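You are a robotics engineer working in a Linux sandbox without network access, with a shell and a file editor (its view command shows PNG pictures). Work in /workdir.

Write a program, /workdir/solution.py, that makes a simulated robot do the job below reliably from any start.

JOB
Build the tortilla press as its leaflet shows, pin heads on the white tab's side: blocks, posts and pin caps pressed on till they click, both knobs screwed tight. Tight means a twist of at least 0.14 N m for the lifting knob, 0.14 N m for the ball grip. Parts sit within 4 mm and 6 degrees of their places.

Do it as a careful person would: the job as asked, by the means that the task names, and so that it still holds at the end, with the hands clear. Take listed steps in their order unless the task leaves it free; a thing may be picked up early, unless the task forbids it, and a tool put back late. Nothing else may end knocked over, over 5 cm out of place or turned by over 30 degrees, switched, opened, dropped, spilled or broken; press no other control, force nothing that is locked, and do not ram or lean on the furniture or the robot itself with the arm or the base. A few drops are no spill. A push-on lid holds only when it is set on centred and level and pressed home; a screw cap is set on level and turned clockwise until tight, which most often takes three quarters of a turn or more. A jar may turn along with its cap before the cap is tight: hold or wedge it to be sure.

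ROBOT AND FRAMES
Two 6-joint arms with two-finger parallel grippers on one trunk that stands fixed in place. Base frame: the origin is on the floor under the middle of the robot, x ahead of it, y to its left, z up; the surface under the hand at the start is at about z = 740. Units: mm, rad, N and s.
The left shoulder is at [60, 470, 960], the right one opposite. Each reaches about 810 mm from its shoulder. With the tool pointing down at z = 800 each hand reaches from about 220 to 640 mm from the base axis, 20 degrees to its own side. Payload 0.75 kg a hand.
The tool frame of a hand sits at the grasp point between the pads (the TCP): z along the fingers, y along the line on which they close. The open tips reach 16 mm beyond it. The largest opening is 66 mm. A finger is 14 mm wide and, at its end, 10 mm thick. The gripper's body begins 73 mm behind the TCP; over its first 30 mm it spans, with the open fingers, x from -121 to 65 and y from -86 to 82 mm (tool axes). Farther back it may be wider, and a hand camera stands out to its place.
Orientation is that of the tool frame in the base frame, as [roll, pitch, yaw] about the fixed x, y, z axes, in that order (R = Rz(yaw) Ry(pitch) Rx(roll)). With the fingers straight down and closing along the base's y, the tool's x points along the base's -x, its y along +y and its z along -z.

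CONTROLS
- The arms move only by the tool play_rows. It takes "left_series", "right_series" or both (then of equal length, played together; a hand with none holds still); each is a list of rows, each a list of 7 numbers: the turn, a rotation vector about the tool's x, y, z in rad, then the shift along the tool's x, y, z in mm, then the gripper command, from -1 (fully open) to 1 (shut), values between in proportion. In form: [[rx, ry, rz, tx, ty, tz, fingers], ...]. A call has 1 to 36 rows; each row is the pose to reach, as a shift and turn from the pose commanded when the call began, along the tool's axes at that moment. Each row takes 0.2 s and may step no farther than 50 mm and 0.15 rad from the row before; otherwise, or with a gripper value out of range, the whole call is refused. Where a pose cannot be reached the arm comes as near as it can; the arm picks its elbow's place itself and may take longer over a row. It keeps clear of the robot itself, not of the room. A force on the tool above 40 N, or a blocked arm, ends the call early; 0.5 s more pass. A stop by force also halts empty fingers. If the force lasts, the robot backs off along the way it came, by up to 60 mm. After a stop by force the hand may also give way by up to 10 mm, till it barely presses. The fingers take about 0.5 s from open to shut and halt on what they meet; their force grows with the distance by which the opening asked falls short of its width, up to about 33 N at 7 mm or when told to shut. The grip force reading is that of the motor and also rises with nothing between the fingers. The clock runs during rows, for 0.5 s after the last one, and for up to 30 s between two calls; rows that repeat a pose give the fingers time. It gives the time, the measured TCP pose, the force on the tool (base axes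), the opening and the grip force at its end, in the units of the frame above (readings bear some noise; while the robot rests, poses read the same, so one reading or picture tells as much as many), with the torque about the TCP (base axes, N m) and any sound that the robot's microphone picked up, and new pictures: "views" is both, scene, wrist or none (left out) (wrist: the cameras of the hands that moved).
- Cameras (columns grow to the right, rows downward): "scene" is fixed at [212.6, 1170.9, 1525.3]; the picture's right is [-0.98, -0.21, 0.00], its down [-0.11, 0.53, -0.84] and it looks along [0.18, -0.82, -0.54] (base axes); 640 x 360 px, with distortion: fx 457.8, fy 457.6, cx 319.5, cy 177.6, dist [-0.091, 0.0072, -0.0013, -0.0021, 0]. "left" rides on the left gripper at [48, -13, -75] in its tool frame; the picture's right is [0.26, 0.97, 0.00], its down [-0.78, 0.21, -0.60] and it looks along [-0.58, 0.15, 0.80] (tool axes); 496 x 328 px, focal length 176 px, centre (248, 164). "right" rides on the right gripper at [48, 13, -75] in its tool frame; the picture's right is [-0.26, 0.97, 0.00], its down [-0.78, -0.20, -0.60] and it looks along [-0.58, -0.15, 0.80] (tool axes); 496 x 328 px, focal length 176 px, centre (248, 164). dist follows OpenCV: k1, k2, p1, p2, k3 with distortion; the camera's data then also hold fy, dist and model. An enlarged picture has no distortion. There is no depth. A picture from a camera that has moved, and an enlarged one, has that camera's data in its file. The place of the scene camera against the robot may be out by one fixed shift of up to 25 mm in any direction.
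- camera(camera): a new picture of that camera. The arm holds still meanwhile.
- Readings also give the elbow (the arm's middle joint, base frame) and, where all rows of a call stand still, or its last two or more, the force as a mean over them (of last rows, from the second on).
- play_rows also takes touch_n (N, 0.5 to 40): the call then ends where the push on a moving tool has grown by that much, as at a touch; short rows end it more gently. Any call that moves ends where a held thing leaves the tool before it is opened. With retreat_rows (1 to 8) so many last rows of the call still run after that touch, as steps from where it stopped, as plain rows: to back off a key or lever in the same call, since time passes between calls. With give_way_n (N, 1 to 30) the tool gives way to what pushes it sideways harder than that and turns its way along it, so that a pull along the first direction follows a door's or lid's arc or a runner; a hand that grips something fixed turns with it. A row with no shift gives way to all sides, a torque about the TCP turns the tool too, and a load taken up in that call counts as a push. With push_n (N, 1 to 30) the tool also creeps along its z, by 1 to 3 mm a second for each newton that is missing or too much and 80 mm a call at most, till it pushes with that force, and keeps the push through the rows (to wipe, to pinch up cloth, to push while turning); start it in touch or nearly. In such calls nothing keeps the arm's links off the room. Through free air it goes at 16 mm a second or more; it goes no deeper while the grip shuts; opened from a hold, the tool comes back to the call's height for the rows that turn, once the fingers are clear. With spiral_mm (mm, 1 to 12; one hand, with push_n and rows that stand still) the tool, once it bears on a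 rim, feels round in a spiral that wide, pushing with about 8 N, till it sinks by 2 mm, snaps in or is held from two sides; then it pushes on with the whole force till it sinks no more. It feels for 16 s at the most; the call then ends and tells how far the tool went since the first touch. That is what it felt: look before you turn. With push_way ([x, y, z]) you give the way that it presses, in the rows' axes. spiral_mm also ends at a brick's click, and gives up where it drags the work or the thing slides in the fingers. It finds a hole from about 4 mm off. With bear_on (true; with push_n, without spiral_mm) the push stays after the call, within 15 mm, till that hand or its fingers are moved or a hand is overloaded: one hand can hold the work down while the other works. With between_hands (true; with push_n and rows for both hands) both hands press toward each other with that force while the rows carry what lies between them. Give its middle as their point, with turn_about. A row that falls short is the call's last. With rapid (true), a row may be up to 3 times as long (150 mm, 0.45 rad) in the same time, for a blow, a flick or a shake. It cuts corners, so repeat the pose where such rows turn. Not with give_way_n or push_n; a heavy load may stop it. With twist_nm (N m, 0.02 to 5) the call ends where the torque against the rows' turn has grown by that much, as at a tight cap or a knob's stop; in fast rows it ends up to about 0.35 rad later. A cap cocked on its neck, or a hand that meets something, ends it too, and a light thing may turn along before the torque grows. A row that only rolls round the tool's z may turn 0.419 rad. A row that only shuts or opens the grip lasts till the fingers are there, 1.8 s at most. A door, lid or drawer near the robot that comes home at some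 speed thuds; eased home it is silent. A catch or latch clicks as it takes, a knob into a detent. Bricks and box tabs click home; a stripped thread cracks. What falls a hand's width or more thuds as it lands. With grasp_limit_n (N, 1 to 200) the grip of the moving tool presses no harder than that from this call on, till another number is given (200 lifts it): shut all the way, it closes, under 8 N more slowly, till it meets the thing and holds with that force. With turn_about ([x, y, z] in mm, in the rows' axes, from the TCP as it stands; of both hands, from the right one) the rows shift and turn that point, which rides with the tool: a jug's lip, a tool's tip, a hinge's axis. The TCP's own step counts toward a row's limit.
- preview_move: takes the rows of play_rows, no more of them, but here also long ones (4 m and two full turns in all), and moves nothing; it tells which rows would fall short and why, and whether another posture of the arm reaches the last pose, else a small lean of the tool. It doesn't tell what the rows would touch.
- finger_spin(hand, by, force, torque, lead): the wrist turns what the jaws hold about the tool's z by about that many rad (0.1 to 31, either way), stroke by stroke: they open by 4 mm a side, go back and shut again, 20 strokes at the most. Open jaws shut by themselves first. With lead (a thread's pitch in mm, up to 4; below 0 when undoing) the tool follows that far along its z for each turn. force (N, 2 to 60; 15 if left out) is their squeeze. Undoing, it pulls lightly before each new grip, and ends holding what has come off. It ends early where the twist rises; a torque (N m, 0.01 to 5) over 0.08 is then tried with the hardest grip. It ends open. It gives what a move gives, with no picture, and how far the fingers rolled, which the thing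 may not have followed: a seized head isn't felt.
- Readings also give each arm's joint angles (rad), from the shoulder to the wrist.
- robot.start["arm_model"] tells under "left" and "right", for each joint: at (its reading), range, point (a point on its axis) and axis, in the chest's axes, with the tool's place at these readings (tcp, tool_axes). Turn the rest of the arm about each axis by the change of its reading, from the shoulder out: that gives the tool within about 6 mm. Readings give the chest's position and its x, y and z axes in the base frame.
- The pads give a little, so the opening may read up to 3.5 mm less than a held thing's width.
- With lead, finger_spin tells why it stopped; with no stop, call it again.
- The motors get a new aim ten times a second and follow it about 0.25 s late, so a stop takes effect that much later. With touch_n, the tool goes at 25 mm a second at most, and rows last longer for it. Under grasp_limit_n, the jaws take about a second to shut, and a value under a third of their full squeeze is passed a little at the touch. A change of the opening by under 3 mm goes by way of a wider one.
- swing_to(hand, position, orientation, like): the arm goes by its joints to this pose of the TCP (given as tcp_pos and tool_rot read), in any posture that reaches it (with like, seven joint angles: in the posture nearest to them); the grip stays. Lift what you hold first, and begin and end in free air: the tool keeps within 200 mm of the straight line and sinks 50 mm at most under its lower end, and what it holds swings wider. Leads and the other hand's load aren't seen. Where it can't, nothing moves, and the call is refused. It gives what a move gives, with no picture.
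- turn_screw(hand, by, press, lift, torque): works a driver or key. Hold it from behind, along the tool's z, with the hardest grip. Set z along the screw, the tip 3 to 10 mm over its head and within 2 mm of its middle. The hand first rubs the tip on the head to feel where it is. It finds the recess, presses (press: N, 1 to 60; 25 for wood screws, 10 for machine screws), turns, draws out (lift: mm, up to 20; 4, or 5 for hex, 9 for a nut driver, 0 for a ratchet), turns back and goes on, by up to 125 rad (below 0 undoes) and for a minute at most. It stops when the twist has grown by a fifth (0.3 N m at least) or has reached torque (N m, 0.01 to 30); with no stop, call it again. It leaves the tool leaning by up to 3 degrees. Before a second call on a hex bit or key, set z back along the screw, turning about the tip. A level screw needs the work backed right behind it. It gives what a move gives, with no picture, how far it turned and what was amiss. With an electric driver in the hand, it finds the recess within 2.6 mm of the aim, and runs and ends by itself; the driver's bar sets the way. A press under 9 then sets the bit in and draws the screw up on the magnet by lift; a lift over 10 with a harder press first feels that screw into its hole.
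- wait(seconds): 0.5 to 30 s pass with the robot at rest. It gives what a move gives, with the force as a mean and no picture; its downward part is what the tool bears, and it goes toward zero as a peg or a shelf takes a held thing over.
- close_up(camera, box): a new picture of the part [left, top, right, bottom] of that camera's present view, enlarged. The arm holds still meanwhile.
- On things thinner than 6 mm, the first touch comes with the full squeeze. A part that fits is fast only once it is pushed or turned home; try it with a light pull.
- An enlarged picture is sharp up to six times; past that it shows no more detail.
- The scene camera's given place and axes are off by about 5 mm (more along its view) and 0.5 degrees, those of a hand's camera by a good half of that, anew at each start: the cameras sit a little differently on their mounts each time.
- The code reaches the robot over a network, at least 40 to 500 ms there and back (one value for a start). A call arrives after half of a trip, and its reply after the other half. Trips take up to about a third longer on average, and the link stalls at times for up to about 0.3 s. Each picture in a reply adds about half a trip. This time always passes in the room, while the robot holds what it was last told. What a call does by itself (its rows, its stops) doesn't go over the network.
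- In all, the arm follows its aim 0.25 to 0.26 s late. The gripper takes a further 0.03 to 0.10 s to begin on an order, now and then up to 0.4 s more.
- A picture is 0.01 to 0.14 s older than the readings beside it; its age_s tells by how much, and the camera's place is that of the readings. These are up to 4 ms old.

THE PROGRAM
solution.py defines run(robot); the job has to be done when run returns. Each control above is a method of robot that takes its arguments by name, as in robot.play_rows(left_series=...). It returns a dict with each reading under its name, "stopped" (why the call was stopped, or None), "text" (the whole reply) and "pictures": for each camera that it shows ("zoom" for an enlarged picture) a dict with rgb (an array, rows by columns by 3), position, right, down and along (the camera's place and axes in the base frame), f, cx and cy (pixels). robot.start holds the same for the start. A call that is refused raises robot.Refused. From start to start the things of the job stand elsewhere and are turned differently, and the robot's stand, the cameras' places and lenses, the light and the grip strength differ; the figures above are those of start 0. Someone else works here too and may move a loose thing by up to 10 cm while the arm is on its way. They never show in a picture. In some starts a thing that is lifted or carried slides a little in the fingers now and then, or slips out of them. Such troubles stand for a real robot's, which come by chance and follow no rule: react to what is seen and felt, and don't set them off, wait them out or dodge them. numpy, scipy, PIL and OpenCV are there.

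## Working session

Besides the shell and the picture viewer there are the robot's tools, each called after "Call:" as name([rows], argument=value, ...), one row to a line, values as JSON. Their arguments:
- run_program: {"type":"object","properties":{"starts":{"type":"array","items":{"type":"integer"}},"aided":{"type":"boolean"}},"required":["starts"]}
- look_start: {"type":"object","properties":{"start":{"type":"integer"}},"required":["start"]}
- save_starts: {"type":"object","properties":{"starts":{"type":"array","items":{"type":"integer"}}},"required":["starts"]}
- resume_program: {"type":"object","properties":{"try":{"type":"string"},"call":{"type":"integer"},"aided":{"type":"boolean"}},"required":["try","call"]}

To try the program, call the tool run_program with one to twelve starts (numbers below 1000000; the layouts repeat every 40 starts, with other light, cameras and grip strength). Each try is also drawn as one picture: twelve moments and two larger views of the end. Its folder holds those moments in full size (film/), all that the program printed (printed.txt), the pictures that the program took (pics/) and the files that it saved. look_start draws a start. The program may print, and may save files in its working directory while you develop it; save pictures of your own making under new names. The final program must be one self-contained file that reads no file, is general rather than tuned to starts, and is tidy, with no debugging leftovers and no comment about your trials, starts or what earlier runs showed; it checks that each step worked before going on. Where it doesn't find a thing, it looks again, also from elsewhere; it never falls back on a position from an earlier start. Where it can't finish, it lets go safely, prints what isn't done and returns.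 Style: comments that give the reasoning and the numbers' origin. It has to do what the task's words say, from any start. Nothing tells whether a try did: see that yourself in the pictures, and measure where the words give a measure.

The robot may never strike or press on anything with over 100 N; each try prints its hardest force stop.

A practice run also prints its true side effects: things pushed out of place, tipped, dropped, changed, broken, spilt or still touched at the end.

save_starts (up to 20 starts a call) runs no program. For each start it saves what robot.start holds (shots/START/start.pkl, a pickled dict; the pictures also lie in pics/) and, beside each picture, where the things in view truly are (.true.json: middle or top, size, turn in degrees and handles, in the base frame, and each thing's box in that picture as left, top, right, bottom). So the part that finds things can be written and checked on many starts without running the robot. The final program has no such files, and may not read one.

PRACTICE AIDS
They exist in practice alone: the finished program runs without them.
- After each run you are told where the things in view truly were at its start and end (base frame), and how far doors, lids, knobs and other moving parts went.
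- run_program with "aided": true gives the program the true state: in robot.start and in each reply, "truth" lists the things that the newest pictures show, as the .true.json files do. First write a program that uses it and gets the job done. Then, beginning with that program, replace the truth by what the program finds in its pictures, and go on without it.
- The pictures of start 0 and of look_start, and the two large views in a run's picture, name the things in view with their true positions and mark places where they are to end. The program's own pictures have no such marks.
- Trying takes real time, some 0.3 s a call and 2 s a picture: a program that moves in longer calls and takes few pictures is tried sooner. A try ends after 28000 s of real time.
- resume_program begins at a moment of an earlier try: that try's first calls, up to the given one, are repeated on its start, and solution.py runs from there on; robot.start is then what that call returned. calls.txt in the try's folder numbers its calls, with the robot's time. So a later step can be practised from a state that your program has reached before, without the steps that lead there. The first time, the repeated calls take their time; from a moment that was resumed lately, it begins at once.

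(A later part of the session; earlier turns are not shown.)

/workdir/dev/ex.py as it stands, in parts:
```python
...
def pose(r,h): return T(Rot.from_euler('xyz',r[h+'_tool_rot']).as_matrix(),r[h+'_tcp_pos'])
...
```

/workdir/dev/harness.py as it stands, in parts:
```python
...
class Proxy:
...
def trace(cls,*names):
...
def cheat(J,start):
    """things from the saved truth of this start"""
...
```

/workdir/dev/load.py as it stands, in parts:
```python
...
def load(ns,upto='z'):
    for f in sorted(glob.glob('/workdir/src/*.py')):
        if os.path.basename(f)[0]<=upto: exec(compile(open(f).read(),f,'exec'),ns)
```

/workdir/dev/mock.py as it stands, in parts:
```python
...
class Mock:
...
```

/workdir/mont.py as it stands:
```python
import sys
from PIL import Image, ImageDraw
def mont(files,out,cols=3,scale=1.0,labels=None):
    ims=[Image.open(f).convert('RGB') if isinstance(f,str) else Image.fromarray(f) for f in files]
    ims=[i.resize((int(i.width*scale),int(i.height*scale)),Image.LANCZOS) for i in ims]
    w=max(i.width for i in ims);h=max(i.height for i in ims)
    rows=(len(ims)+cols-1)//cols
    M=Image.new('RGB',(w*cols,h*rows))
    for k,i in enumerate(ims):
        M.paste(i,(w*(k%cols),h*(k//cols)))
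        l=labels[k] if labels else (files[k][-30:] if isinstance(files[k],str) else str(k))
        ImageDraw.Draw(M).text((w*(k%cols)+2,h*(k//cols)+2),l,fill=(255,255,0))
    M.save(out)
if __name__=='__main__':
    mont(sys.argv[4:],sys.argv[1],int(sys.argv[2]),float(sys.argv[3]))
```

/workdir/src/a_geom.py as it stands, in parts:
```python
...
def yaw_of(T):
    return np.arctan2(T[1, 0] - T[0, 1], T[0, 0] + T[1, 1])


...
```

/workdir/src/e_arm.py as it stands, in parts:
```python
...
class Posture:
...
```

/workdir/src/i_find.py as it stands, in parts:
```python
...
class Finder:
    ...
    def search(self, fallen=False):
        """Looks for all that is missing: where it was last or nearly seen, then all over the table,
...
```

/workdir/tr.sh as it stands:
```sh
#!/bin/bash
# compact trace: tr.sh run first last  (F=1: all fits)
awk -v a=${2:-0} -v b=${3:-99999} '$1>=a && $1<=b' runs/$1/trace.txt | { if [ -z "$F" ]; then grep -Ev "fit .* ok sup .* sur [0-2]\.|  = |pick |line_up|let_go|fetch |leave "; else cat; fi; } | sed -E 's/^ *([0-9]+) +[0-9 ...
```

```bash
cd /workdir; python3 mont.py /tmp/m.png 3 1 runs/030_start0/ov/0249_longpin.jpg runs/030_start0/ov/0252_longpin.jpg runs/030_start0/ov/0254_longpin.jpg runs/030_start3/ov/0309_longpin.jpg runs/030_start3/ov/0312_longpin.jpg runs/030_start3/ov/0325_longpin.jpg; cat > /tmp/a.py <<'E'
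import sys,pickle; sys.path.insert(0,'/workdir/dev')
from harness import *
for run,ns in (('030_start12',(789,790,791,801,803,813,814,815,816,846,876,916)),('030_start8',(724,725,831,833,834,872,910))):
  M=pickle.load(open(f'/workdir/runs/{run}/moves.pkl','rb'))
  for m in M:
    if m['n'] in ns: print(m['n'],m['side'],m['by'],'q',m['q'].round(2),'cmd-q',((m['cmd'][-1]-m['q'])*1000).round(0),'dq',((m['q']-m['q0'])*1000).round(0),'F',m['F'])
E
python3 /tmp/a.py
```

```text
789 left close_in q [0.64 1.12 0.71 0.43 1.24 1.74] cmd-q [  4.  34. -58.  -9.  27.   1.] dq [ -1.  41.  40.  17. -79. -33.] F [-8.7  6.6  2.8]
791 left close_in q [0.64 1.14 0.68 0.42 1.26 1.76] cmd-q [  3.  26. -46.  -5.  17.  -6.] dq [  2.  22. -27.  -9.  24.  21.] F [-13.    9.3   4.2]
801 left close_in q [0.64 1.13 0.69 0.43 1.25 1.75] cmd-q [ -1.  31. -51.  -9.  27.  -2.] dq [  1.  45.  26.  14. -74. -25.] F [-1.   0.9  1.9]
803 left close_in q [0.64 1.13 0.7  0.43 1.25 1.76] cmd-q [ -1.  31. -54.  -7.  21.  -5.] dq [ 1.  1. -5. -2. 10.  4.] F [-11.8   9.6   3.8]
813 left close_in q [0.64 1.13 0.68 0.43 1.25 1.75] cmd-q [ -1.  32. -48.  -8.  23.  -2.] dq [  0.  48.  17.  16. -65. -30.] F [-4.5  3.2  4.4]
815 left close_in q [0.64 1.14 0.68 0.42 1.26 1.76] cmd-q [ -4.  26. -41.   1.  13. -12.] dq [ 2.  7. -9. -8. 10.  9.] F [-10.5   8.5   1.8]
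816 left close_in q [0.64 1.13 0.69 0.44 1.25 1.75] cmd-q [ -2.  27. -46.  -6.  17.  -6.] dq [ -4.  -5.   9.  14. -11. -13.] F [-13.8   9.6   1.6]
846 left close_in q [0.65 1.05 0.83 0.2  1.66 0.56] cmd-q [  1.  -3. -36.  -9.  22. -10.] dq [  2.  28.  16.  -8. -48. -12.] F [ 15.2 -11.5  -3.5]
876 left close_in q [0.68 0.87 1.12 0.1  1.34 0.59] cmd-q [  3. -12. -16.  -9.   9.  -5.] dq [ -2.  36.   8.  -1. -45.  -8.] F [12.7 -9.7 -2.7]
916 right glide q [ 1.24  0.92  0.93 -0.16  0.85 -2.79] cmd-q [ -4. -49. -16.   2.  -1. -12.] dq [  1. -72. -31.  14. 106. -19.] F [ 0.5  1.5 -5.7]
725 left close_in q [ 1.19  1.1   0.7  -0.21  1.36  1.74] cmd-q [  5. -17.  42.   5. -22.  -3.] dq [ -2.  74.  -0.  -7. -68.  31.] F [-5.  14.7  2.2]
831 left close_in q [ 0.65  0.97  1.1   0.76  1.16 -1.86] cmd-q [  3. -23.   5.   7.   1. -16.] dq [ -3.  59.  -7.  16. -33. -37.] F [ 5.6 -4.6 -5.4]
833 left close_in q [ 0.67  0.96  1.14  0.78  1.14 -1.88] cmd-q [  1. -25.   9.   2.   3. -10.] dq [ 11. -14.  32.  14. -18. -24.] F [11.  -7.8 -6.2]
834 left close_in q [ 0.66  0.96  1.13  0.77  1.15 -1.88] cmd-q [  2. -30.  19.   9.  -6. -13.] dq [-2.  4. -7. -9. 11.  7.] F [11.9 -9.3 -5.3]
872 left close_in q [0.74 0.94 1.06 0.48 1.13 1.5 ] cmd-q [  1. -26.  10.   7.  -1. -20.] dq [ -3.  57.  -5.  12. -40. -28.] F [12.5 -9.2 -5.1]
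910 left close_in q [0.73 0.95 1.05 0.48 1.13 1.5 ] cmd-q [  3. -33.  22.   9.  -8. -18.] dq [ -4.  66. -16.  11. -38. -34.] F [ 12.4 -10.3  -4.8]
```

View /tmp/m.png

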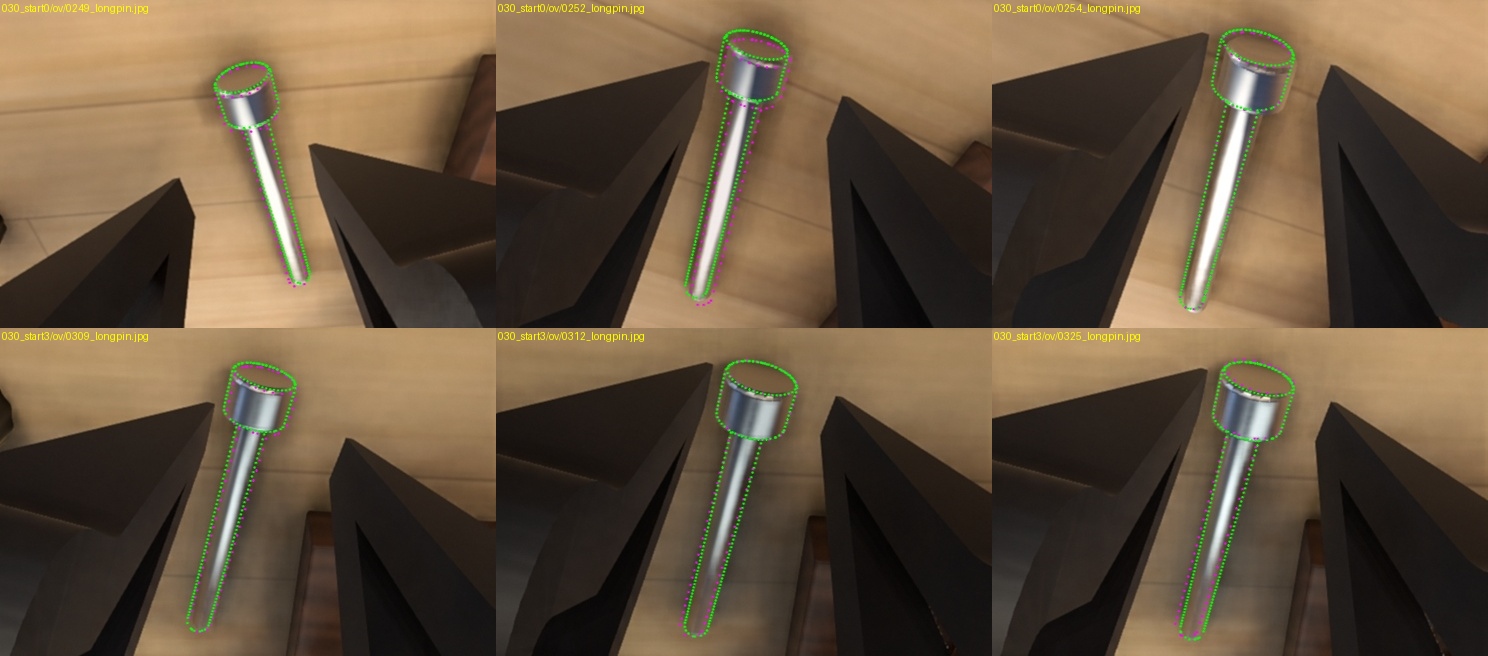

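```bash
cd /workdir; python3 - <<'E'
import re,glob,collections
import numpy as np
rows=[]
for f in glob.glob('runs/030_start*/trace.txt')+glob.glob('runs/029_start*/trace.txt'):
    for l in open(f):
        if ' close_in ' in l:
            m=re.findall(r'(\d+\.\d)/(-?\d+\.\d)/(\d+\.\d)',l)
            t=re.search(r'trim \[([^]]*)\]',l)
            rows.append(([np.hypot(float(a),float(b)) for a,b,c in m],[float(x) for x in t.group(1).split()],f,l[:12]))
print(len(rows),collections.Counter(len(r[0]) for r in rows))
for k in range(4):
    v=np.array([r[0][k] for r in rows if len(r[0])>k]); print(k,len(v),np.percentile(v,[50,90,99,100]).round(1))
print([ (np.round(r[0],1),r[2][5:16],r[3]) for r in rows if len(r[0])>1 and max(r[0][1:])>4.5])
T=np.abs(np.array([r[1] for r in rows])); print(np.percentile(T,[50,90,99,100],axis=0))
E
W=170 ./tr.sh 030_start12 440 476 | grep -v "^[0-9]* > play_rows {'grasp_limit_n': [0-9.]*\(,'twist_nm': 0.1\)\?} *$" | tail -60
```

```text
882 Counter({1: 666, 2: 142, 3: 41, 4: 28, 6: 2, 5: 1, 7: 1, 8: 1})
0 882 [ 1.6  3.7  8.2 17.5]
1 216 [ 1.5  3.2  6.4 15.6]
2 74 [ 1.3  3.3  8.  14.6]
3 33 [ 1.5  2.6 11.4 14.3]
[(array([4.4, 6.6]), '030_start3/', '  83   92.4 '), (array([14.4, 10. ,  5.5]), '030_start3/', ' 586  956.0 '), (array([7.3, 5.7]), '030_start8/', ' 750 1045.0 '), (array([12.2,  4.8]), '030_start8/', '1222 1812.5 '), (array([15.2,  5.7]), '030_start12', ' 527 1013.1 '), (array([2. , 4.5, 1.7]), '030_start12', ' 561 1073.1 '), (array([5.2, 5.2, 5.5, 5.1, 4.8, 4.8, 4.8, 4.7]), '029_start3/', ' 384  574.6 '), (array([8.3, 5.4, 1.1]), '029_start3/', ' 393  593.4 '), (array([17.5, 15.6, 14.6, 14.3]), '029_start1/', ' 138  140.6 '), (array([2.7, 1.7, 4.5, 0.4]), '029_start9/', ' 266  371.2 ')]
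[[ 3.    4.    5.    2.    5.    2.  ]
 [ 6.   10.   13.    6.   10.    7.  ]
 [ 9.   31.   27.   14.19 19.19 15.  ]
 [26.   41.   39.   22.   29.   20.  ]]
452 truth knob [300,11,793] 46.0 0 [783,803]
452 roll q6 -0.556 cmd -0.571 twist 0.05 gap 24.4 z 805.6 F [-1.7 2.3 0.7]
453 roll q6 0.992 cmd 1.0 twist -0.01 gap 33.3 z 805.8 F [0.8 -1.2 0.5]
454 truth knob [300,10,792] -43.0 0 [782,803]
454 roll q6 -0.559 cmd -0.571 twist 0.04 gap 24.3 z 805.8 F [2.3 -3.7 0.1]
455 roll q6 0.993 cmd 0.999 twist -0.04 gap 33.5 z 805.3 F [0 -1.4 0.3]
456 truth knob [301,10,792] -130.0 0 [782,802]
456 roll q6 -0.558 cmd -0.573 twist 0.11 gap 24.4 z 805.5 F [1.1 -2.7 0.7]
457 roll q6 0.992 cmd 0.998 twist -0.02 gap 33.3 z 805.5 F [-1.1 3.9 -0.2]
458 truth knob [300,11,792] -124.0 0 [782,802]
458 > play_rows {'grasp_limit_n': 9.795918367346939,'twist_nm': 0.1} stopped in row 6 (left hand): the torque grew by the amount asked; the commanded pose is now the meas
458 roll q6 0.879 cmd 0.879 twist -0.02 gap 24.1 z 805.6 F [-3 5.4 -1.1]
459 roll q6 1.004 cmd 0.998 twist 0.0 gap 34.0 z 808.9 F [-0.6 0.2 -5.4]
460 truth long pin [362,136,772] 86.0 90 [762,783]
460 truth block [393,135,775] 86.0 0 [762,788]
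460 truth block [333,139,775] -95.0 0 [762,788]
460 truth post [369,-48,795] 86.0 0 [762,827]
460 truth post [331,-45,795] 86.0 0 [762,827]
460 truth knob [301,8,792] -125.0 0 [782,802]
460 roll q6 0.96 cmd 0.938 twist 0.08 gap 23.7 z 809.5 F [6.7 -10 0]
461 roll q6 0.932 cmd 0.908 twist 0.09 gap 23.7 z 809.6 F [6.3 -11.3 -0.3]
462 roll q6 0.905 cmd 0.878 twist 0.09 gap 23.7 z 809.7 F [6 -10.9 0.6]
463 roll q6 0.877 cmd 0.848 twist 0.1 gap 23.7 z 809.7 F [5.9 -9.9 0.1]
464 roll q6 1.0 cmd 0.998 twist -0.04 gap 33.4 z 809.1 F [4.8 -9.2 -4]
465 truth plate [356,61,783] -95.0 0 [764,802]
465 truth knob [300,9,792] -120.0 0 [782,802]
465 > play_rows {'grasp_limit_n': 9.795918367346939,'twist_nm': 0.1} stopped in row 6 (left hand): the torque grew by the amount asked; the commanded pose is now the meas
465 roll q6 0.856 cmd 0.856 twist -0.02 gap 23.8 z 809.3 F [-1.8 4.5 -0.1]
466 roll q6 0.999 cmd 0.999 twist 0.03 gap 33.9 z 809.0 F [4.4 -7.6 -3.2]
467 truth base [357,45,756] -94.0 0 [740,772]
467 truth plate [356,60,783] -95.0 0 [764,802]
467 roll q6 0.949 cmd 0.939 twist 0.02 gap 23.5 z 809.2 F [6.8 -12.2 -0.2]
468 truth knob [299,9,792] -124.0 0 [782,802]
468 roll q6 0.93 cmd 0.909 twist 0.09 gap 23.5 z 809.3 F [4.4 -7.7 0.4]
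469 roll q6 0.894 cmd 0.879 twist 0.07 gap 23.5 z 809.4 F [2.9 -4.3 0]
470 truth knob [299,10,792] -127.0 0 [782,802]
470 roll q6 0.865 cmd 0.849 twist 0.09 gap 23.5 z 809.2 F [-0.8 1.5 1]
471 roll q6 0.998 cmd 0.999 twist -0.01 gap 33.6 z 809.5 F [-1.6 4.4 -3]
472 truth plate [352,63,783] -99.0 0 [764,802]
472 truth block [334,141,775] -96.0 0 [762,788]
472 truth knob [292,16,792] -142.0 0 [782,802]
472 > play_rows {'grasp_limit_n': 9.795918367346939,'twist_nm': 0.1} heard: pop
472 roll q6 -0.56 cmd -0.572 twist 0.05 gap 14.2 z 810.2 F [2.1 -14.3 -0.3]
472 !! Trouble('the fingers missed the knob') 
472 #### TROUBLE Trouble('the fingers missed the knob') roll:289 < screw:319 < knob:317
472 recover 
472 withdraw left
473 truth plate [354,64,783] -98.0 0 [764,802]
473 truth long pin [362,139,772] 84.0 90 [762,783]
473 truth block [394,136,775] 85.0 0 [762,788]
473 truth post [368,-47,795] 85.0 0 [762,827]
473 truth post [330,-44,795] 86.0 0 [762,827]
473 truth knob [294,15,792] -141.0 0 [782,802]
473 fingers left 22.2 gap 22.0
474 glide left [295.1 -3.4 870.2] left [-0.4 6.4 -14.7] F [1.9 -1.8 -6.1] 
474 withdraw right
474 look_again knob18
474 overlook [308.41 7.99 797.57] 145.95 (left right) 0
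474 travel left [330 440 1010]
475 travel right [305.7 -6.3 867]
```

```bash
cd /workdir; cat > /tmp/a.py <<'E'
import sys,pickle; sys.path.insert(0,'/workdir/dev')
from harness import *
from prog import *
class A: pass
def post(side,q):
    a=A(); a.sign=1 if side=='left' else -1; a.shoulder=np.array([60,470*a.sign,960.]); return Posture(a,q)
run=sys.argv[1]
M=pickle.load(open(f'/workdir/runs/{run}/moves.pkl','rb'))
for side in ('left','right'):
  D=[(m['n'],(m['q']+post(side,m['q']).sag()-m['strain']-m['cmd'][-1])*1000,m) for m in M if m['side']==side and m['n']>3]
  for a in range(0,1300,60):
    v=np.array([d[1] for d in D if a<=d[0]<a+60])
    if len(v)>2: print(side,a,len(v),np.median(v,0).round(0),(1.48*np.median(np.abs(v-np.median(v,0)),0)).round(0))
  if len(sys.argv)>2:
    for n,d,m in D:
      if int(sys.argv[2])<=n<=int(sys.argv[3]): print(n,d.round(0),((m['cmd'][-1]-m['q'])*1000).round(0),m['F'])
E
python3 /tmp/a.py 030_start12 454 474; grep -a "stopped in" runs/030_start12/trace.txt | cut -c1-330 | head -5
```

```text
left 0 3 [-1.  2. -1. -5.  2. 10.] [3. 4. 0. 8. 0. 1.]
left 60 17 [-4.  1.  8. -4. -5.  4.] [4. 5. 5. 6. 5. 4.]
left 120 18 [-3.  2.  3. -1.  0. -1.] [6. 4. 7. 5. 5. 6.]
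left 180 19 [-4.  3.  5. -3. -3.  6.] [4. 3. 2. 9. 3. 5.]
left 240 26 [-4.  2.  4. -1. -2.  3.] [4. 4. 5. 3. 4. 3.]
left 300 30 [-3.  2.  5. -0. -1.  1.] [3. 4. 2. 5. 4. 5.]
left 360 22 [-3.  2.  8. -0. -4.  0.] [6. 3. 4. 2. 5. 6.]
left 420 56 [-1. -0.  5.  0. -3.  4.] [5. 5. 5. 2. 5. 9.]
left 480 16 [ -1. -21.   1.   5. -10.   2.] [ 5.  5. 11.  2.  4.  4.]
left 540 32 [ -0. -27.   2.   1.  -8.  18.] [ 5.  6.  9.  4.  4. 10.]
left 600 7 [ -3. -28.   4.   3.  -6.  13.] [5. 5. 2. 4. 2. 2.]
left 660 11 [ -3. -26.  -1.   0.  -1.  13.] [4. 4. 6. 3. 6. 6.]
left 720 5 [ -0. -29.   5.   2.  -1.   9.] [10.  3.  3. 10.  1.  8.]
left 780 24 [  0. -45.  38.   9. -23.   3.] [ 5.  6. 10.  4.  9.  8.]
left 840 34 [  1. -31.  18.  15. -14.   4.] [3. 4. 4. 5. 4. 5.]
left 900 29 [  0. -33.  18.  12. -12.   7.] [ 3.  7. 11.  3.  8.  4.]
454 [ 2. -3.  9. -1. -6.  9.] [  1. -22. -15.   1.   3. -12.] [ 2.3 -3.7  0.1]
455 [-6.  1.  8.  3. -4. -4.] [  1. -22. -15.  -1.   2.   6.] [ 0.  -1.4  0.3]
456 [-2. -1. 10.  2. -6.  7.] [  1. -21. -17.  -1.   3. -15.] [ 1.1 -2.7  0.7]
457 [ 4. -0.  4.  1. -2. -5.] [  2. -21. -17.  -1.   3.   6.] [-1.1  3.9 -0.2]
458 [  -3.   -1.    1.   -1.    8. 1453.] [    2.   -21.   -15.    -1.    -2. -1452.] [-3.   5.4 -1.1]
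459 [ -4. -21. -16.  -1.   7.   5.] [  1. -21.  -2.   0.  -3.  -5.] [-0.6  0.2 -5.4]
460 [ 7. -5. -9. -2.  5. 17.] [  2. -23.   9.   2.  -9. -22.] [  6.7 -10.    0. ]
461 [ 0. -7. -9. -1.  6. 18.] [  3. -23.   9.   1. -10. -24.] [  6.3 -11.3  -0.3]
462 [ 0. -4. -4. -3.  4. 21.] [  2. -21.   6.   2.  -7. -27.] [  6.  -10.9   0.6]
463 [ 3. -7. -6. -2.  4. 23.] [  2. -21.   6.   1.  -8. -29.] [ 5.9 -9.9  0.1]
464 [ -4. -22. -12.   1.  -0.   4.] [  2. -21.   4.  -0.  -1.  -2.] [ 4.8 -9.2 -4. ]
465 [   0.    1.  -20.   -3.    9. 1430.] [    3.   -20.     8.     2.    -6. -1428.] [-1.8  4.5 -0.1]
466 [ -1. -20. -11.   1.  -1.  -2.] [  3. -18.   4.  -2.   1.  -0.] [ 4.4 -7.6 -3.2]
467 [ -1. -15.  -3.   5.  -7.   8.] [  3. -15.   4.  -2.   1.  -9.] [  6.8 -12.2  -0.2]
468 [  2. -11.  -5.  -4.  -6.  15.] [  1. -15.   3.   1.   1. -21.] [ 4.4 -7.7  0.4]
469 [  3. -10.  -7.   3.  -3.  10.] [  2. -14.   2.  -1.   2. -15.] [ 2.9 -4.3  0. ]
470 [  0.   1. -10.  -3.   9.  10.] [  1. -15.   4.   1.  -3. -16.] [-0.8  1.5  1. ]
471 [  3. -16. -20.   0.   7.  -1.] [  1. -14.   3.   0.  -3.   1.] [-1.6  4.4 -3. ]
472 [ -9. -19.  -4.   6. -15.   9.] [-23. -11.   5.  -8.  11. -12.] [  2.1 -14.3  -0.3]
473 [ 25.  -8. -19.  11.  -8.   5.] [-27. -12.   6. -11.   9.  -7.] [-2.61  4.65 -0.09]
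474 [  6. -25. -11.  -2.  -2.   4.] [  1. -22.  -8.   1.   6.  -6.] [ 1.9 -1.8 -6.1]
right 0 5 [ 7. -1.  0. -2. -0.  7.] [6. 6. 4. 1. 3. 3.]
right 60 24 [ 3. -2.  7. -4. -3.  2.] [4. 4. 6. 4. 6. 8.]
right 120 16 [ 2.  0.  5. -2. -2.  3.] [5. 4. 4. 2. 5. 2.]
right 180 18 [ 3.  2.  3.  1. -0.  1.] [5. 5. 5. 3. 4. 3.]
right 240 6 [-0. -3.  9. -2. -6.  2.] [2. 3. 2. 3. 2. 3.]
right 300 7 [-1.  2.  5.  6. -0. -4.] [ 1.  4.  1. 11.  1.  7.]
right 360 16 [ 1. -1.  8. -4. -4.  5.] [4. 7. 8. 2. 6. 5.]
right 480 19 [ 9.  3. 12. -2.  3.  2.] [ 4. 14.  8.  3. 12.  3.]
right 600 21 [ 2.  3.  4.  3. -2.  4.] [4. 4. 8. 3. 6. 3.]
right 660 25 [ 4.  4.  3.  3. -2.  4.] [4. 4. 5. 3. 6. 4.]
right 720 26 [3. 3. 3. 3. 0. 3.] [4. 5. 4. 4. 3. 7.]
right 780 5 [ 5. -3. 10.  8. -5. -8.] [9. 4. 9. 5. 5. 2.]
right 900 8 [ 7. -0.  1.  4.  1.  6.] [3. 2. 7. 8. 2. 7.]
 458  878.4    > play_rows {'grasp_limit_n': 9.795918367346939, 'twist_nm': 0.1} stopped in row 6 (left hand): the torque grew by the amount asked; the commanded pose is now the measured one
 465  892.4    > play_rows {'grasp_limit_n': 9.795918367346939, 'twist_nm': 0.1} stopped in row 6 (left hand): the torque grew by the amount asked; the commanded pose is now the measured one
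 541 1039.1    > play_rows {'grasp_limit_n': 9.795918367346939, 'twist_nm': 0.1} stopped in row 7 (left hand): the torque grew by the amount asked; the commanded pose is now the measured one
```

```bash
cd /workdir; for r in runs/030_start* runs/029_start* runs/028_start*; do grep -a "stopped in\|was stopped" $r/trace.txt 2>/dev/null| grep -a play_rows | cut -c1-200 | sed "s|^|$(basename $r) |"; done | cut -c1-220 | head -40; python3 /tmp/a.py 030_start8 | head -24
```

```text
030_start12  458  878.4    > play_rows {'grasp_limit_n': 9.795918367346939, 'twist_nm': 0.1} stopped in row 6 (left hand): the torque grew by the amount asked; the commanded pose is now the measured one
030_start12  465  892.4    > play_rows {'grasp_limit_n': 9.795918367346939, 'twist_nm': 0.1} stopped in row 6 (left hand): the torque grew by the amount asked; the commanded pose is now the measured one
030_start12  541 1039.1    > play_rows {'grasp_limit_n': 9.795918367346939, 'twist_nm': 0.1} stopped in row 7 (left hand): the torque grew by the amount asked; the commanded pose is now the measured one
030_start14  349  437.2    > play_rows {} stops so far: 1, the hardest at 50 N | stopped in row 5 (left hand): the force on the tool passed its limit at 50 N (the readings are from after the stop); the commanded 
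030_start14  398  500.2    > play_rows {} stops so far: 2, the hardest at 51 N | stopped in row 5 (left hand): the force on the tool passed its limit at 51 N (the readings are from after the stop); the commanded 
030_start14  447  560.8    > play_rows {} stops so far: 3, the hardest at 51 N | stopped in row 5 (left hand): the force on the tool passed its limit at 47 N (the readings are from after the stop); the commanded 
030_start14  496  621.4    > play_rows {} stops so far: 4, the hardest at 53 N | stopped in row 5 (left hand): the force on the tool passed its limit at 53 N (the readings are from after the stop); the commanded 
030_start14  545  680.5    > play_rows {} stops so far: 5, the hardest at 53 N | stopped in row 5 (left hand): the force on the tool passed its limit at 52 N (the readings are from after the stop); the commanded 
030_start14  619  761.3    > play_rows {} stops so far: 6, the hardest at 53 N | stopped in row 4 (left hand): the force on the tool passed its limit at 43 N (the readings are from after the stop); the commanded 
030_start14  669  820.5    > play_rows {} stops so far: 7, the hardest at 53 N | stopped in row 5 (left hand): the force on the tool passed its limit at 48 N (the readings are from after the stop); the commanded 
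030_start3  567  929.7    > play_rows {'grasp_limit_n': 9.795918367346939, 'twist_nm': 0.1} stopped in row 6 (left hand): the torque grew by the amount asked; the commanded pose is now the measured one
030_start5  406  574.0    > play_rows {} stops so far: 1, the hardest at 42 N | stopped in row 6 (left hand): the force on the tool passed its limit at 42 N (the readings are from after the stop); the commanded 
030_start8  430  549.3    > play_rows {} stops so far: 1, the hardest at 46 N | stopped in row 6 (left hand): the force on the tool passed its limit at 46 N (the readings are from after the stop); the commanded 
030_start8  611  868.0    > play_rows {'grasp_limit_n': 9.795918367346939, 'twist_nm': 0.1} stops so far: 1, the hardest at 46 N | stopped in row 7 (left hand): the torque grew by the amount asked; the commanded
030_start8 1188 1770.5    > play_rows {'grasp_limit_n': 8.0, 'twist_nm': 0.1} stops so far: 1, the hardest at 46 N | stopped in row 14 (right hand): the torque grew by the amount asked; the commanded pose is now
029_start1  138  140.6    > play_rows {} stops so far: 1, the hardest at 40 N | stopped in row 7 (right hand): the force on the tool passed its limit at 40 N (the readings are from after the stop); the commanded
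029_start3  385  575.9    > play_rows {} stops so far: 1, the hardest at 52 N | stopped in row 4 (left hand): the force on the tool passed its limit at 52 N (the readings are from after the stop); the commanded 
029_start3  462  735.7    > play_rows {'twist_nm': 0.1} stops so far: 1, the hardest at 52 N | stopped in row 8 (left hand): the torque grew by the amount asked; the commanded pose is now the measured one
029_start3  486  790.0    > play_rows {'twist_nm': 0.1} stops so far: 1, the hardest at 52 N | stopped in row 4 (left hand): the torque grew by the amount asked; the commanded pose is now the measured one
left 0 3 [ 1.  1. 10.  1. -6. -2.] [5. 2. 9. 1. 4. 5.]
left 60 7 [ 4. -3. 10.  2. -4. -3.] [4. 5. 6. 2. 2. 4.]
left 120 26 [ 1.  1.  3.  2.  1. -6.] [2. 3. 5. 4. 5. 7.]
left 180 35 [ 2. -0.  2. -1. -3. -3.] [4. 8. 6. 5. 5. 4.]
left 240 35 [ 2.  0.  3.  0. -4. -1.] [ 4. 10.  6.  5.  6.  5.]
left 300 19 [ 0. -2.  4.  4. -4. -5.] [3. 6. 5. 4. 2. 4.]
left 360 34 [ 5.  1. -0.  2. -0. -3.] [4. 6. 4. 5. 5. 6.]
left 420 34 [ 5. -9. -4. -1.  6.  3.] [3. 9. 9. 4. 8. 6.]
left 480 35 [  4. -12.  -9.  -0.   5.   0.] [5. 4. 7. 5. 5. 4.]
left 540 50 [  3. -14.  -8.  -0.   7.   3.] [4. 4. 4. 2. 3. 8.]
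left 600 41 [ -0. -16. -10.   1.   4.  10.] [3. 5. 5. 3. 8. 7.]
left 660 20 [  3. -13. -11.   1.   5.  13.] [ 5.  7. 11.  5.  7.  7.]
left 720 32 [ -2. -16. -15.   1.   6.   7.] [ 4. 11. 19.  9. 12.  5.]
left 780 13 [  1. -19. -10.  -1.  -0.  15.] [3. 6. 8. 6. 4. 5.]
left 840 8 [  3. -23.  -7.   2.   1.  10.] [ 5.  5. 15.  8.  7.  8.]
left 900 10 [  2. -20. -16.  -1.   2.  15.] [ 2.  7. 15.  4.  6.  7.]
left 960 20 [ -1. -15. -18.  -4.   8.  10.] [ 4.  6.  8.  3. 11.  3.]
left 1020 20 [  1. -10. -12.  -7.   8.  11.] [ 2. 14. 13.  4.  9.  3.]
left 1080 7 [ -0. -21.  -9.   5.  -3.   8.] [ 4.  4. 10.  3.  3.  8.]
left 1200 5 [  6. -18.  -4. -12.   5.  12.] [ 2.  6. 10.  3.  3.  2.]
right 0 5 [-6. -2.  0.  1. -0. -1.] [3. 2. 3. 0. 4. 6.]
right 60 33 [-5.  1. -2. -1.  1.  2.] [4. 5. 6. 2. 6. 3.]
right 120 12 [-4. -5.  2. -1. -1.  3.] [5. 2. 7. 2. 3. 3.]
right 300 17 [-3. -3.  0. -1. -4.  1.] [4. 6. 5. 3. 3. 3.]
```

```bash
cd /workdir; cat > /tmp/b.py <<'E'
import sys,pickle,re; sys.path.insert(0,'/workdir/dev')
from harness import *
from prog import *
class A: pass
def post(side,q):
    a=A(); a.sign=1 if side=='left' else -1; a.shoulder=np.array([60,470*a.sign,960.]); return Posture(a,q)
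for run in ('030_start12','030_start14','030_start3','030_start5','030_start8','029_start1','029_start3'):
  M=pickle.load(open(f'/workdir/runs/{run}/moves.pkl','rb'))
  for l in open(f'/workdir/runs/{run}/trace.txt'):
    if 'stopped in row' in l and '> play' in l:
      n=int(l.split()[0]); side=re.search(r'\((\w+) hand',l).group(1)
      D=[(m['n'],(m['q']+post(side,m['q']).sag()-m['strain']-m['cmd'][-1])*1000,m) for m in M if m['side']==side and m['n']>3]
      bef=[d for d in D if d[0]<n][-20:]; aft=[d for d in D if d[0]>n][:14]
      q=([d for d in D if d[0]<=n][-1])[2]['q']
      if aft: print(run,n,'twist' if 'torque grew' in l else 'force','before',np.median([d[1] for d in bef],0).round(0),'after',np.median([d[1] for d in aft],0).round(0),'next',aft[0][1].round(0),'sag',(post(side,q).sag()*1000).round(0))
E
python3 /tmp/b.py; grep -a "stopped in" runs/030_start8/trace.txt | head -1 | cut -c1-600;  grep -a "force on the tool" runs/030_start8/calls.txt | head -2 | cut -c1-900; sed -n 428,432p runs/030_start8/calls.txt | cut -c1-300
```

```text
030_start12 458 twist before [-2.  3.  6. -1. -3.  1.] after [  0. -10.  -9.  -1.   4.  10.] next [ -4. -21. -16.  -1.   7.   5.] sag [  0. -22.  -8.  -0.   0.   0.]
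030_start12 465 twist before [-2. -1.  4. -1. -1.  5.] after [ -0. -16.  -4.   4.  -7.   5.] next [ -1. -20. -11.   1.  -1.  -2.] sag [  0. -22.  -9.  -0.   0.   0.]
030_start12 541 twist before [ -1. -20.  -0.   5.  -8.   2.] after [  0. -26.   9.   1.  -7.  17.] next [  7. -20. -10.  -1.   2.   9.] sag [  0. -21.  -8.  -0.   0.   0.]
030_start14 349 force before [ 4. 12. 12.  3. -1. -4.] after [ -0. -10.  -6.  -4.  -1.   1.] next [  3. -12.  -1.   5.  -7.  -2.] sag [  0. -10.  -6.  -0.   0.   0.]
030_start14 398 force before [ 1.  5. -4. -4.  4.  2.] after [-1. -7. -6. -3.  2.  0.] next [ 2. -7. -9.  0.  3.  2.] sag [  0. -10.  -6.  -0.  -0.   0.]
030_start14 447 force before [ 0.  4. -3. -3.  7.  0.] after [ 1. -8. -5. -4.  4.  3.] next [-2. -7. -4.  4.  1.  2.] sag [  0. -10.  -6.  -0.   0.   0.]
030_start14 496 force before [-2.  3. -2. -2.  8.  1.] after [ -1. -11.  -2.  -6.  -1.   5.] next [-1. -8. -9.  5.  0. -6.] sag [  0. -10.  -6.  -0.  -0.   0.]
030_start14 545 force before [ 0. -7. -3. -4.  1.  2.] after [ 2. -9. -6. -9.  1.  9.] next [  1.  -6. -10.  -6.   4.   6.] sag [  0. -10.  -6.  -0.   0.   0.]
030_start14 619 force before [  2.  -8.  -2. -10.   2.   6.] after [ 10. -10.  -4.  -6.   2.   1.] next [12. -7. -6. -4.  1.  1.] sag [  0. -10.  -6.  -0.   0.   0.]
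030_start14 669 force before [ 9.  3.  2. -5.  5.  0.] after [ 4. -8. -5.  1. -2. -5.] next [  6. -11.  -2.  -2.  -4.  -3.] sag [  0. -10.  -6.  -0.   0.   0.]
030_start3 567 twist before [-7.  1. -2.  1. -0. -3.] after [ -1. -26.   7.   3.  -5.  17.] next [ -2. -21.  -5.  -0.  -1.  12.] sag [  0. -21.  -8.  -0.  -0.   0.]
030_start5 406 force before [ 1.  6.  6. -3.  7.  1.] after [  0. -13.  -2.  -3.  -1.   1.] next [  0. -11.  -7.   1.   1.   7.] sag [  0. -16.  -7.   0.   0.   0.]
030_start8 430 force before [ 3.  8.  3.  1. -0. -5.] after [  6. -10.  -8.   0.   8.   3.] next [  6. -13.  -6.  -1.   5.   2.] sag [  0. -14.  -7.  -0.  -0.   0.]
030_start8 611 twist before [  4. -14.  -9.   0.   7.   5.] after [ -1. -19.  -8.   2.  -2.  15.] next [ -1. -18.  -9.   1.   3.   2.] sag [  0. -19.  -8.  -0.   0.   0.]
030_start8 1188 twist before [-2. -5.  2. -4. -3.  8.] after [  3. -13.  -8.   2.   2. -22.] next [  1. -22.  -5.   3.   1.  -7.] sag [  0. -18.  -8.  -0.  -0.   0.]
029_start1 138 force before [-3. -1.  6. -2. -2.  3.] after [-9. -1. -2. -0.  4.  3.] next [ 9. 23.  9. 24. 25. -2.] sag [  0. -18.  -7.   2.   1.   0.]
029_start3 385 force before [-9.  4.  5. -1. -2.  0.] after [ -1. -10.  -7.  -0.   0.  -1.] next [-3. -5. -8.  4.  6. -4.] sag [  0. -14.  -6.  -1.   1.   0.]
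029_start3 462 twist before [  0.  -9. -10.  -6.   4.  -1.] after [  1. -18. -10.  -1.   4.   6.] next [  0. -12. -11.   1.  11.   5.] sag [  0. -21.  -8.  -0.   0.   0.]
029_start3 486 twist before [  1. -19.  -8.  -2.   3.   7.] after [ -0. -18. -14.  -1.   5.  14.] next [ -1. -23. -10.   0.  -3.  12.] sag [  0. -21.  -9.  -0.   0.   0.]
 430  549.3    > play_rows {} stops so far: 1, the hardest at 46 N | stopped in row 6 (left hand): the force on the tool passed its limit at 46 N (the readings are from after the stop); the commanded pose is now the measured one
428 546.0 s play_rows
429 547.6 s play_rows
430 549.3 s play_rows
431 551.6 s play_rows
432 554.5 s play_rows
```

```bash
cd /workdir; W=150 ./tr.sh 030_start14 335 350 | grep -E "glide|heard|reach|stopped"; echo; W=150 ./tr.sh 030_start14 60 110 | grep -E "glide|heard" | head -14; echo; W=170 ./tr.sh 030_start12 596 626 | grep -v "stops so far" | grep -v "truth [^lp]" | head -50
```

```text
335 glide left [382.5 126.8 828.3] left [-0.1 0.1 -14.9] F [-6.1 8.2 28.4] 
336 glide left [382.7 126.7 893.2] left [0.6 0.2 -0.1] F [0.2 -0.4 -4.1] 
341 reach Hold base8 [-0 -0 -1]
347 > play_rows {} heard: snap
347 glide left [312.7 303.9 801.5] left [0.5 0.8 -2.8] F [-3.5 0.4 16.9] 
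348 glide left [312.7 303.9 797.5] left [0.2 0.6 -6.7] F [-9.7 4.7 31.3] 
349 > play_rows {} stops so far: 1,the hardest at 50 N | stopped in row 5 (left hand): the force on the tool passed its limit at 50 N (the readings ar
349 !! Trouble('the arm was stopped: stopped in row 5 (left hand): the force on the tool passed its limit at 50 N (the readings are from after the sto
350 glide left [312.8 303.5 864.6] left [-4.5 1.5 -6.2] F [2.2 -0.8 -5.3] 

64 glide left [498.6 152.9 764] left [0.9 0.4 0.6] F [1 -1.4 3] 
66 glide left [497.7 152.7 792.7] left [2.6 -1.5 2.6] F [4.1 -3.7 -5] 
75 glide left [375.5 314.8 788.6] left [-0.8 0 -0.3] F [0.6 -0.9 3.1] miss [0.1 0.8 4.8] turn [-0 -0.1 0]
78 > play_rows {} heard: snap
78 glide left [376.5 314.4 784.1] left [-0 0.2 -1.1] F [-1.6 0.3 6.4] miss [0.3 0.5 1.1] turn [0.3 -0.1 0.1]
80 glide left [375.4 314.7 832.9] left [-0.4 0.1 -0.7] F [0.6 0.5 -5.1] 
88 glide right [413 -108 765.5] left [0.7 0.8 0.9] F [-2.4 -2 2.1] 
90 glide right [411.4 -109.1 793.7] left [1.4 1.8 2.3] F [5.6 3.8 -6.3] 
95 glide right [336.1 33.5 762.1] left [-0.6 -1.6 -2.6] F [-4.9 -10.6 1.9] 
97 glide right [337.2 36.5 819.7] left [0.5 -1.8 -0.3] F [1.3 3 -5] 
105 glide left [338 35.4 765.1] left [2.2 -3.7 3] F [-2.9 6.1 2] 
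107 glide left [337 37.2 791.8] left [1.4 -0.3 1.5] F [3.9 -6.6 -5.4] 

596 glide left [362.2 32.5 933.7] left [0.1 0.1 -1.9] F [0.1 -0.7 -4.6] 
598 fit lever ok sup 0.93 sur 4.3 det 0.00 n 316 d [-6.8 -1.2 -0.8] [0.2 -0.1 -0.1]
598 left lever miss [-6.7 -0.2 -0.3] turn [0.1 0 0.2] [('base',[357,47,756],-95,0,[740,772]),('lever',[357,65,818],-94,0,[802,834])]
598 #### step pin short pin lever
598 slide_true lever (102.50 0 0) (1.30 2)
598 grasp lever12 Hold
598 travel left [330 440 1010]
599 travel right [358.7 -8.7 877]
603 close_in right [359 -8.4 845.1] None 1.4/-0.3/0.4 [-1.4 0 0.3] F [0.1 -1.3 2.1]
605 close_in right [359 -8.3 845.2] None 0.2/0.4/0.2 [0.2 -0 -0.4] F [0.5 2 3.7]
606 glide right [359 -8.3 822.2] left [0.3 0.3 1.3] F [0.4 -0.9 2.1] 
607 fingers right 0 gap 18.7
607 true_up Fitting [0.91 1.4]
608 glide right [358.9 -15.8 818.3] left [1.4 -2.6 -1.5] F [7.8 14.5 -2.1] miss [-2.5 -1.4 -0.1] turn [0.1 0.1 0.2]
610 fit lever ok sup 0.59 sur 3.7 det 0.00 n 261 d [-0 -2.9 0.3] [0.7 0 2.8]
611 glide right [357.8 -18.4 818.1] left [-1.1 -1.3 -1.7] F [9.3 13.7 -2] miss [0.5 0.5 0.1] turn [0.3 0.2 0.6]
613 fit lever ok sup 0.65 sur 4.5 det 0.00 n 262 d [-1.4 -0.2 -7.7] [0.5 -5.8 0.3]
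614 truth post [368,-48,796] 86.0 2 [763,830]
614 truth post [329,-44,795] 84.0 2 [762,828]
614 > play_rows {} heard: pop,pop
614 glide right [356.3 -22.2 818.4] left [-1.3 -0.7 0.6] F [8.3 11.9 -1.6] miss [1.8 -0.6 -2] turn [-0.2 -0.2 0]
616 fit lever ok sup 0.80 sur 3.3 det 0.00 n 254 d [-1.1 -0.6 -4.9] [0.2 -4 0.5]
617 truth lever [361,53,818] -96.0 0 [802,834]
617 truth post [369,-48,796] 86.0 2 [763,830]
617 truth post [331,-44,796] 84.0 0 [763,829]
617 fingers right 26.7 gap 27.0
618 truth lever [360,53,818] -96.0 0 [802,834]
618 truth post [368,-47,796] 86.0 0 [763,828]
618 glide right [357.2 -21.6 867.8] left [0.8 0.5 1.5] F [0 0.2 -5.6] 
619 glide right [356.3 -22 916.4] left [1 0.3 2.5] F [-0.7 0.3 -5.2] 
621 fit lever ok sup 0.63 sur 3.2 det 0.00 n 264 d [4.1 2 -0.7] [-0.2 -0.1 -1.2]
621 left lever miss [3.6 0.4 -0.2] turn [-0.1 0 -0.5] [('base',[357,47,756],-95,0,[740,772]),('lever',[360,53,818],-96,0,[802,834])]
621 grasp lever12 Hold
621 travel right [330 -440 1010]
622 travel left [363.4 19.7 877]
625 fit lever FAIL sup 0.89 sur 6.1 det 0.00 n 201 d [0.7 2.1 -1.3] [-0.3 0 -1.2]
625 !! Trouble('the lever is not where it was') 
625 !! Trouble('the lever is not where it was') 
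625 #### TROUBLE Trouble('the lever is not where it was') spot:51 < straddle:62 < grasp:75 < slide_true:237 < pin:246
625 recover 
625 withdraw left
626 glide left [364.4 19 936.8] left [-0.4 -0.6 -3.2] F [0.3 -0.7 -5.7] 
626 withdraw right
626 look_again lever12
626 overlook [365.88 49.73 818.28] 242.90 (left right) 0
626 travel left [359.6 62.5 979.3]
```

```bash
cd /workdir; W=190 ./tr.sh 030_start8 355 392 | grep -v "truth [^lb]" | head -60; python3 - <<'E'
import sys; sys.path.insert(0,'/workdir/dev')
from an53 import *
for n in range(20):
    S.truth={}; S.log=open('/dev/null','w'); J=Job(Proxy(Mock(n))); S.world=J.world; cheat(J,n); w=J.world
    print(n,[(k,w.all(k)[0].pose[:2,3].round().astype(int).tolist(),round(yaw_of(w.all(k)[0].pose)/DEG)) for k in ('base','lever','rest','ball')])
E
```

```text
355 close_in left [490.8 29.4 786.2] None 0.8/0.9/0.3 [-0.9 0.7 0.3] F [3.9 -5.2 -6.6]
357 enter Fitting 8 (2 2)
360 close_in left [485.8 29.3 786.4] None 2.8/0.5/0.4 1.9/0.5/0.2 0.4/-0.2/0.1 [0.2 0.4 -0.1] F [5.9 -7.2 -5.1]
361 glide left [474.8 29.4 786.4] left [-1.1 0.6 0.7] F [9.7 -13.2 -5.6] miss [-0.6 0.8 -79.1] turn [-0 -0 -0.3]
363 glide left [465 29.3 786.1] left [-0.9 0.4 0.4] F [9.5 -12.4 -5.8] miss [-0.9 0.8 -68.7] turn [0 -0.2 -0.1]
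365 glide left [455.1 28.6 786.2] left [-0.9 -0.3 1.1] F [9.2 -13.6 -6.2] miss [-0.9 1.3 -59] turn [0 -0.3 -0.3]
367 glide left [444.9 29.3 786.3] left [-0.4 0.6 1.1] F [8.5 -12.7 -5] miss [-1.7 1.6 -48.3] turn [-0.1 -0.2 -0.2]
369 glide left [434.2 29.4 786.3] left [-0.5 0.5 1.3] F [5.9 -6.9 -6.6] miss [-1.3 2 -38.1] turn [-0.3 -0.1 0.1]
371 truth base [353,123,756] 88.0 0 [740,772]
371 truth block [320,32,775] -93.0 0 [762,788]
371 truth block [380,30,775] 88.0 0 [762,788]
371 glide left [424.1 29.4 786.4] left [-2.3 -0.6 1.7] F [9.5 -14.3 -9.2] miss [-0.6 2 -29.3] turn [-0.1 -0.5 -0.1]
372 fit base ok sup 0.73 sur 3.5 det 0.73 n 180 d [1 4 0] [-0 -0 -1.6]
373 glide left [430.7 27.2 784.8] left [2.8 1.2 0] F [-8.1 11.3 3.2] miss [-1.6 1.7 -37.4] turn [-0 0.6 -0.8]
374 truth base [352,123,756] 87.0 0 [740,772]
374 truth block [318,32,775] -93.0 0 [762,788]
374 truth block [377,30,775] 87.0 2 [762,789]
374 > play_rows {} heard: pop
374 glide left [417 27.7 784.9] left [0.2 0.4 0] F [6.6 -10.7 -5.3] miss [-1.4 2.3 -26.3] turn [-0.4 0.2 -0]
376 truth block [378,30,777] 89.0 2 [763,790]
376 glide left [406.4 28.6 786.5] left [-4 -1.2 0.4] F [8.2 -13.5 -6.9] miss [0.1 0.7 -22.8] turn [-0.1 -0.6 0.2]
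377 truth block [377,30,777] 89.0 2 [763,790]
378 truth block [378,30,777] 89.0 4 [763,792]
378 glide left [405.6 28.6 786.5] left [-3.9 -1.5 0.4] F [5.9 -6.8 -7.8] miss [0.1 1 -21.9] turn [-0.4 -0.7 0.4]
380 truth block [378,29,778] 87.0 5 [763,793]
380 glide left [413.9 30 786.5] left [2.4 3.9 0.2] F [-7.1 10.5 1.5] miss [-1.6 0.5 -23.9] turn [-0.1 0.6 0]
381 truth block [378,31,777] 88.0 4 [763,792]
381 glide left [405.8 30.4 786.5] left [-3 0.3 0.6] F [7.9 -14.2 -7.3] miss [0.6 1 -21.1] turn [-0.2 -0.4 0.4]
383 glide left [412.8 27.6 788.1] left [1.8 0.8 1.6] F [-5.1 9.3 0.6] miss [-1.3 0.4 -23.7] turn [-0.2 0.5 -0.1]
384 truth block [378,31,778] 88.0 7 [762,793]
384 glide left [405.4 27.9 788.1] left [-2.5 -2.5 1.7] F [8.2 -11.8 -8] miss [0.5 0.3 -20.4] turn [-0.1 -0.6 -0.1]
386 truth long pin [370,31,773] -92.0 90 [763,784]
386 truth block [378,30,776] 88.0 0 [763,789]
386 fingers left 21.6 gap 21.7
387 glide left [404.7 27.1 838.6] left [0.9 2.3 -1.2] F [2.7 -3.6 -5.6] 
387 push_home long pin19
387 reach Hold base8 [0 1 0]
387 travel left [438.6 29.7 815.7]
390 close_in left [438.5 29 785.7] None 1.0/-0.3/0.5 [0.3 0.1 1] F [9.7 -10 -4]
392 close_in left [431.7 29.3 785.7] None 1.1/1.1/0.1 [-1.1 -0 -1.1] F [8.4 -8.7 -3.3]
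0 [('base', [390, 134], -94), ('lever', [555, 131], -101), ('rest', [529, -99], -90), ('ball', [429, -183], 23)]
1 [('base', [401, 105], -91), ('lever', [541, 111], -104), ('rest', [525, -110], -90), ('ball', [532, -211], -7)]
2 [('base', [405, 98], -91), ('lever', [636, -66], 90), ('rest', [525, -110], -90), ('ball', [436, -188], -103)]
3 [('base', [406, 100], -91), ('lever', [547, 164], -87), ('rest', [537, -112], -82), ('ball', [380, -95], 43)]
4 [('base', [428, 129], 93), ('lever', [573, 167], -89), ('rest', [492, -102], -96), ('ball', [361, -193], 118)]
5 [('base', [395, 115], -90), ('lever', [570, 146], 63), ('rest', [561, -129], -77), ('ball', [372, -186], 115)]
6 [('base', [378, 107], -90), ('lever', [520, 104], -89), ('rest', [494, -111], -92), ('ball', [320, -209], -160)]
7 [('base', [418, 113], -92), ('lever', [556, 181], -90), ('rest', [525, -110], -90), ('ball', [492, -212], 75)]
8 [('base', [357, 122], 90), ('lever', [571, 105], -96), ('rest', [551, -99], -84), ('ball', [649, -183], 100)]
9 [('base', [427, 119], -89), ('lever', [596, 101], -114), ('rest', [502, -100], -99), ('ball', [393, -217], 128)]
10 [('base', [451, 108], -92), ('lever', [606, 109], -105), ('rest', [584, -131], -85), ('ball', [370, -89], -63)]
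11 [('base', [354, 96], -94), ('lever', [493, 113], -95), ('rest', [582, -95], -86), ('ball', [383, -74], 35)]
12 [('base', [352, 48], -92), ('lever', [494, 92], -74), ('rest', [440, -165], -83), ('ball', [662, -153], 102)]
13 [('base', [379, 157], -101), ('lever', [616, 63], -94), ('rest', [525, -60], -90), ('ball', [537, -161], 92)]
14 [('base', [353, 224], -85), ('lever', [560, 212], -93), ('rest', [495, 7], -88), ('ball', [589, -65], -16)]
15 [('base', [352, 147], -85), ('lever', [476, 150], -91), ('rest', [475, -60], -90), ('ball', [579, -60], 14)]
16 [('base', [395, 215], -90), ('lever', [567, 206], -69), ('rest', [545, -18], -72), ('ball', [355, -73], 141)]
17 [('base', [372, 122], -91), ('lever', [577, 121], -86), ('rest', [527, -104], -105), ('ball', [321, -204], 152)]
18 [('base', [421, 276], -90), ('lever', [582, 285], -81), ('rest', [575, 40], -90), ('ball', [644, -74], -27)]
19 [('base', [435, 104], -95), ('lever', [582, 130], -90), ('rest', [525, -110], -90), ('ball', [319, -134], 24)]
```

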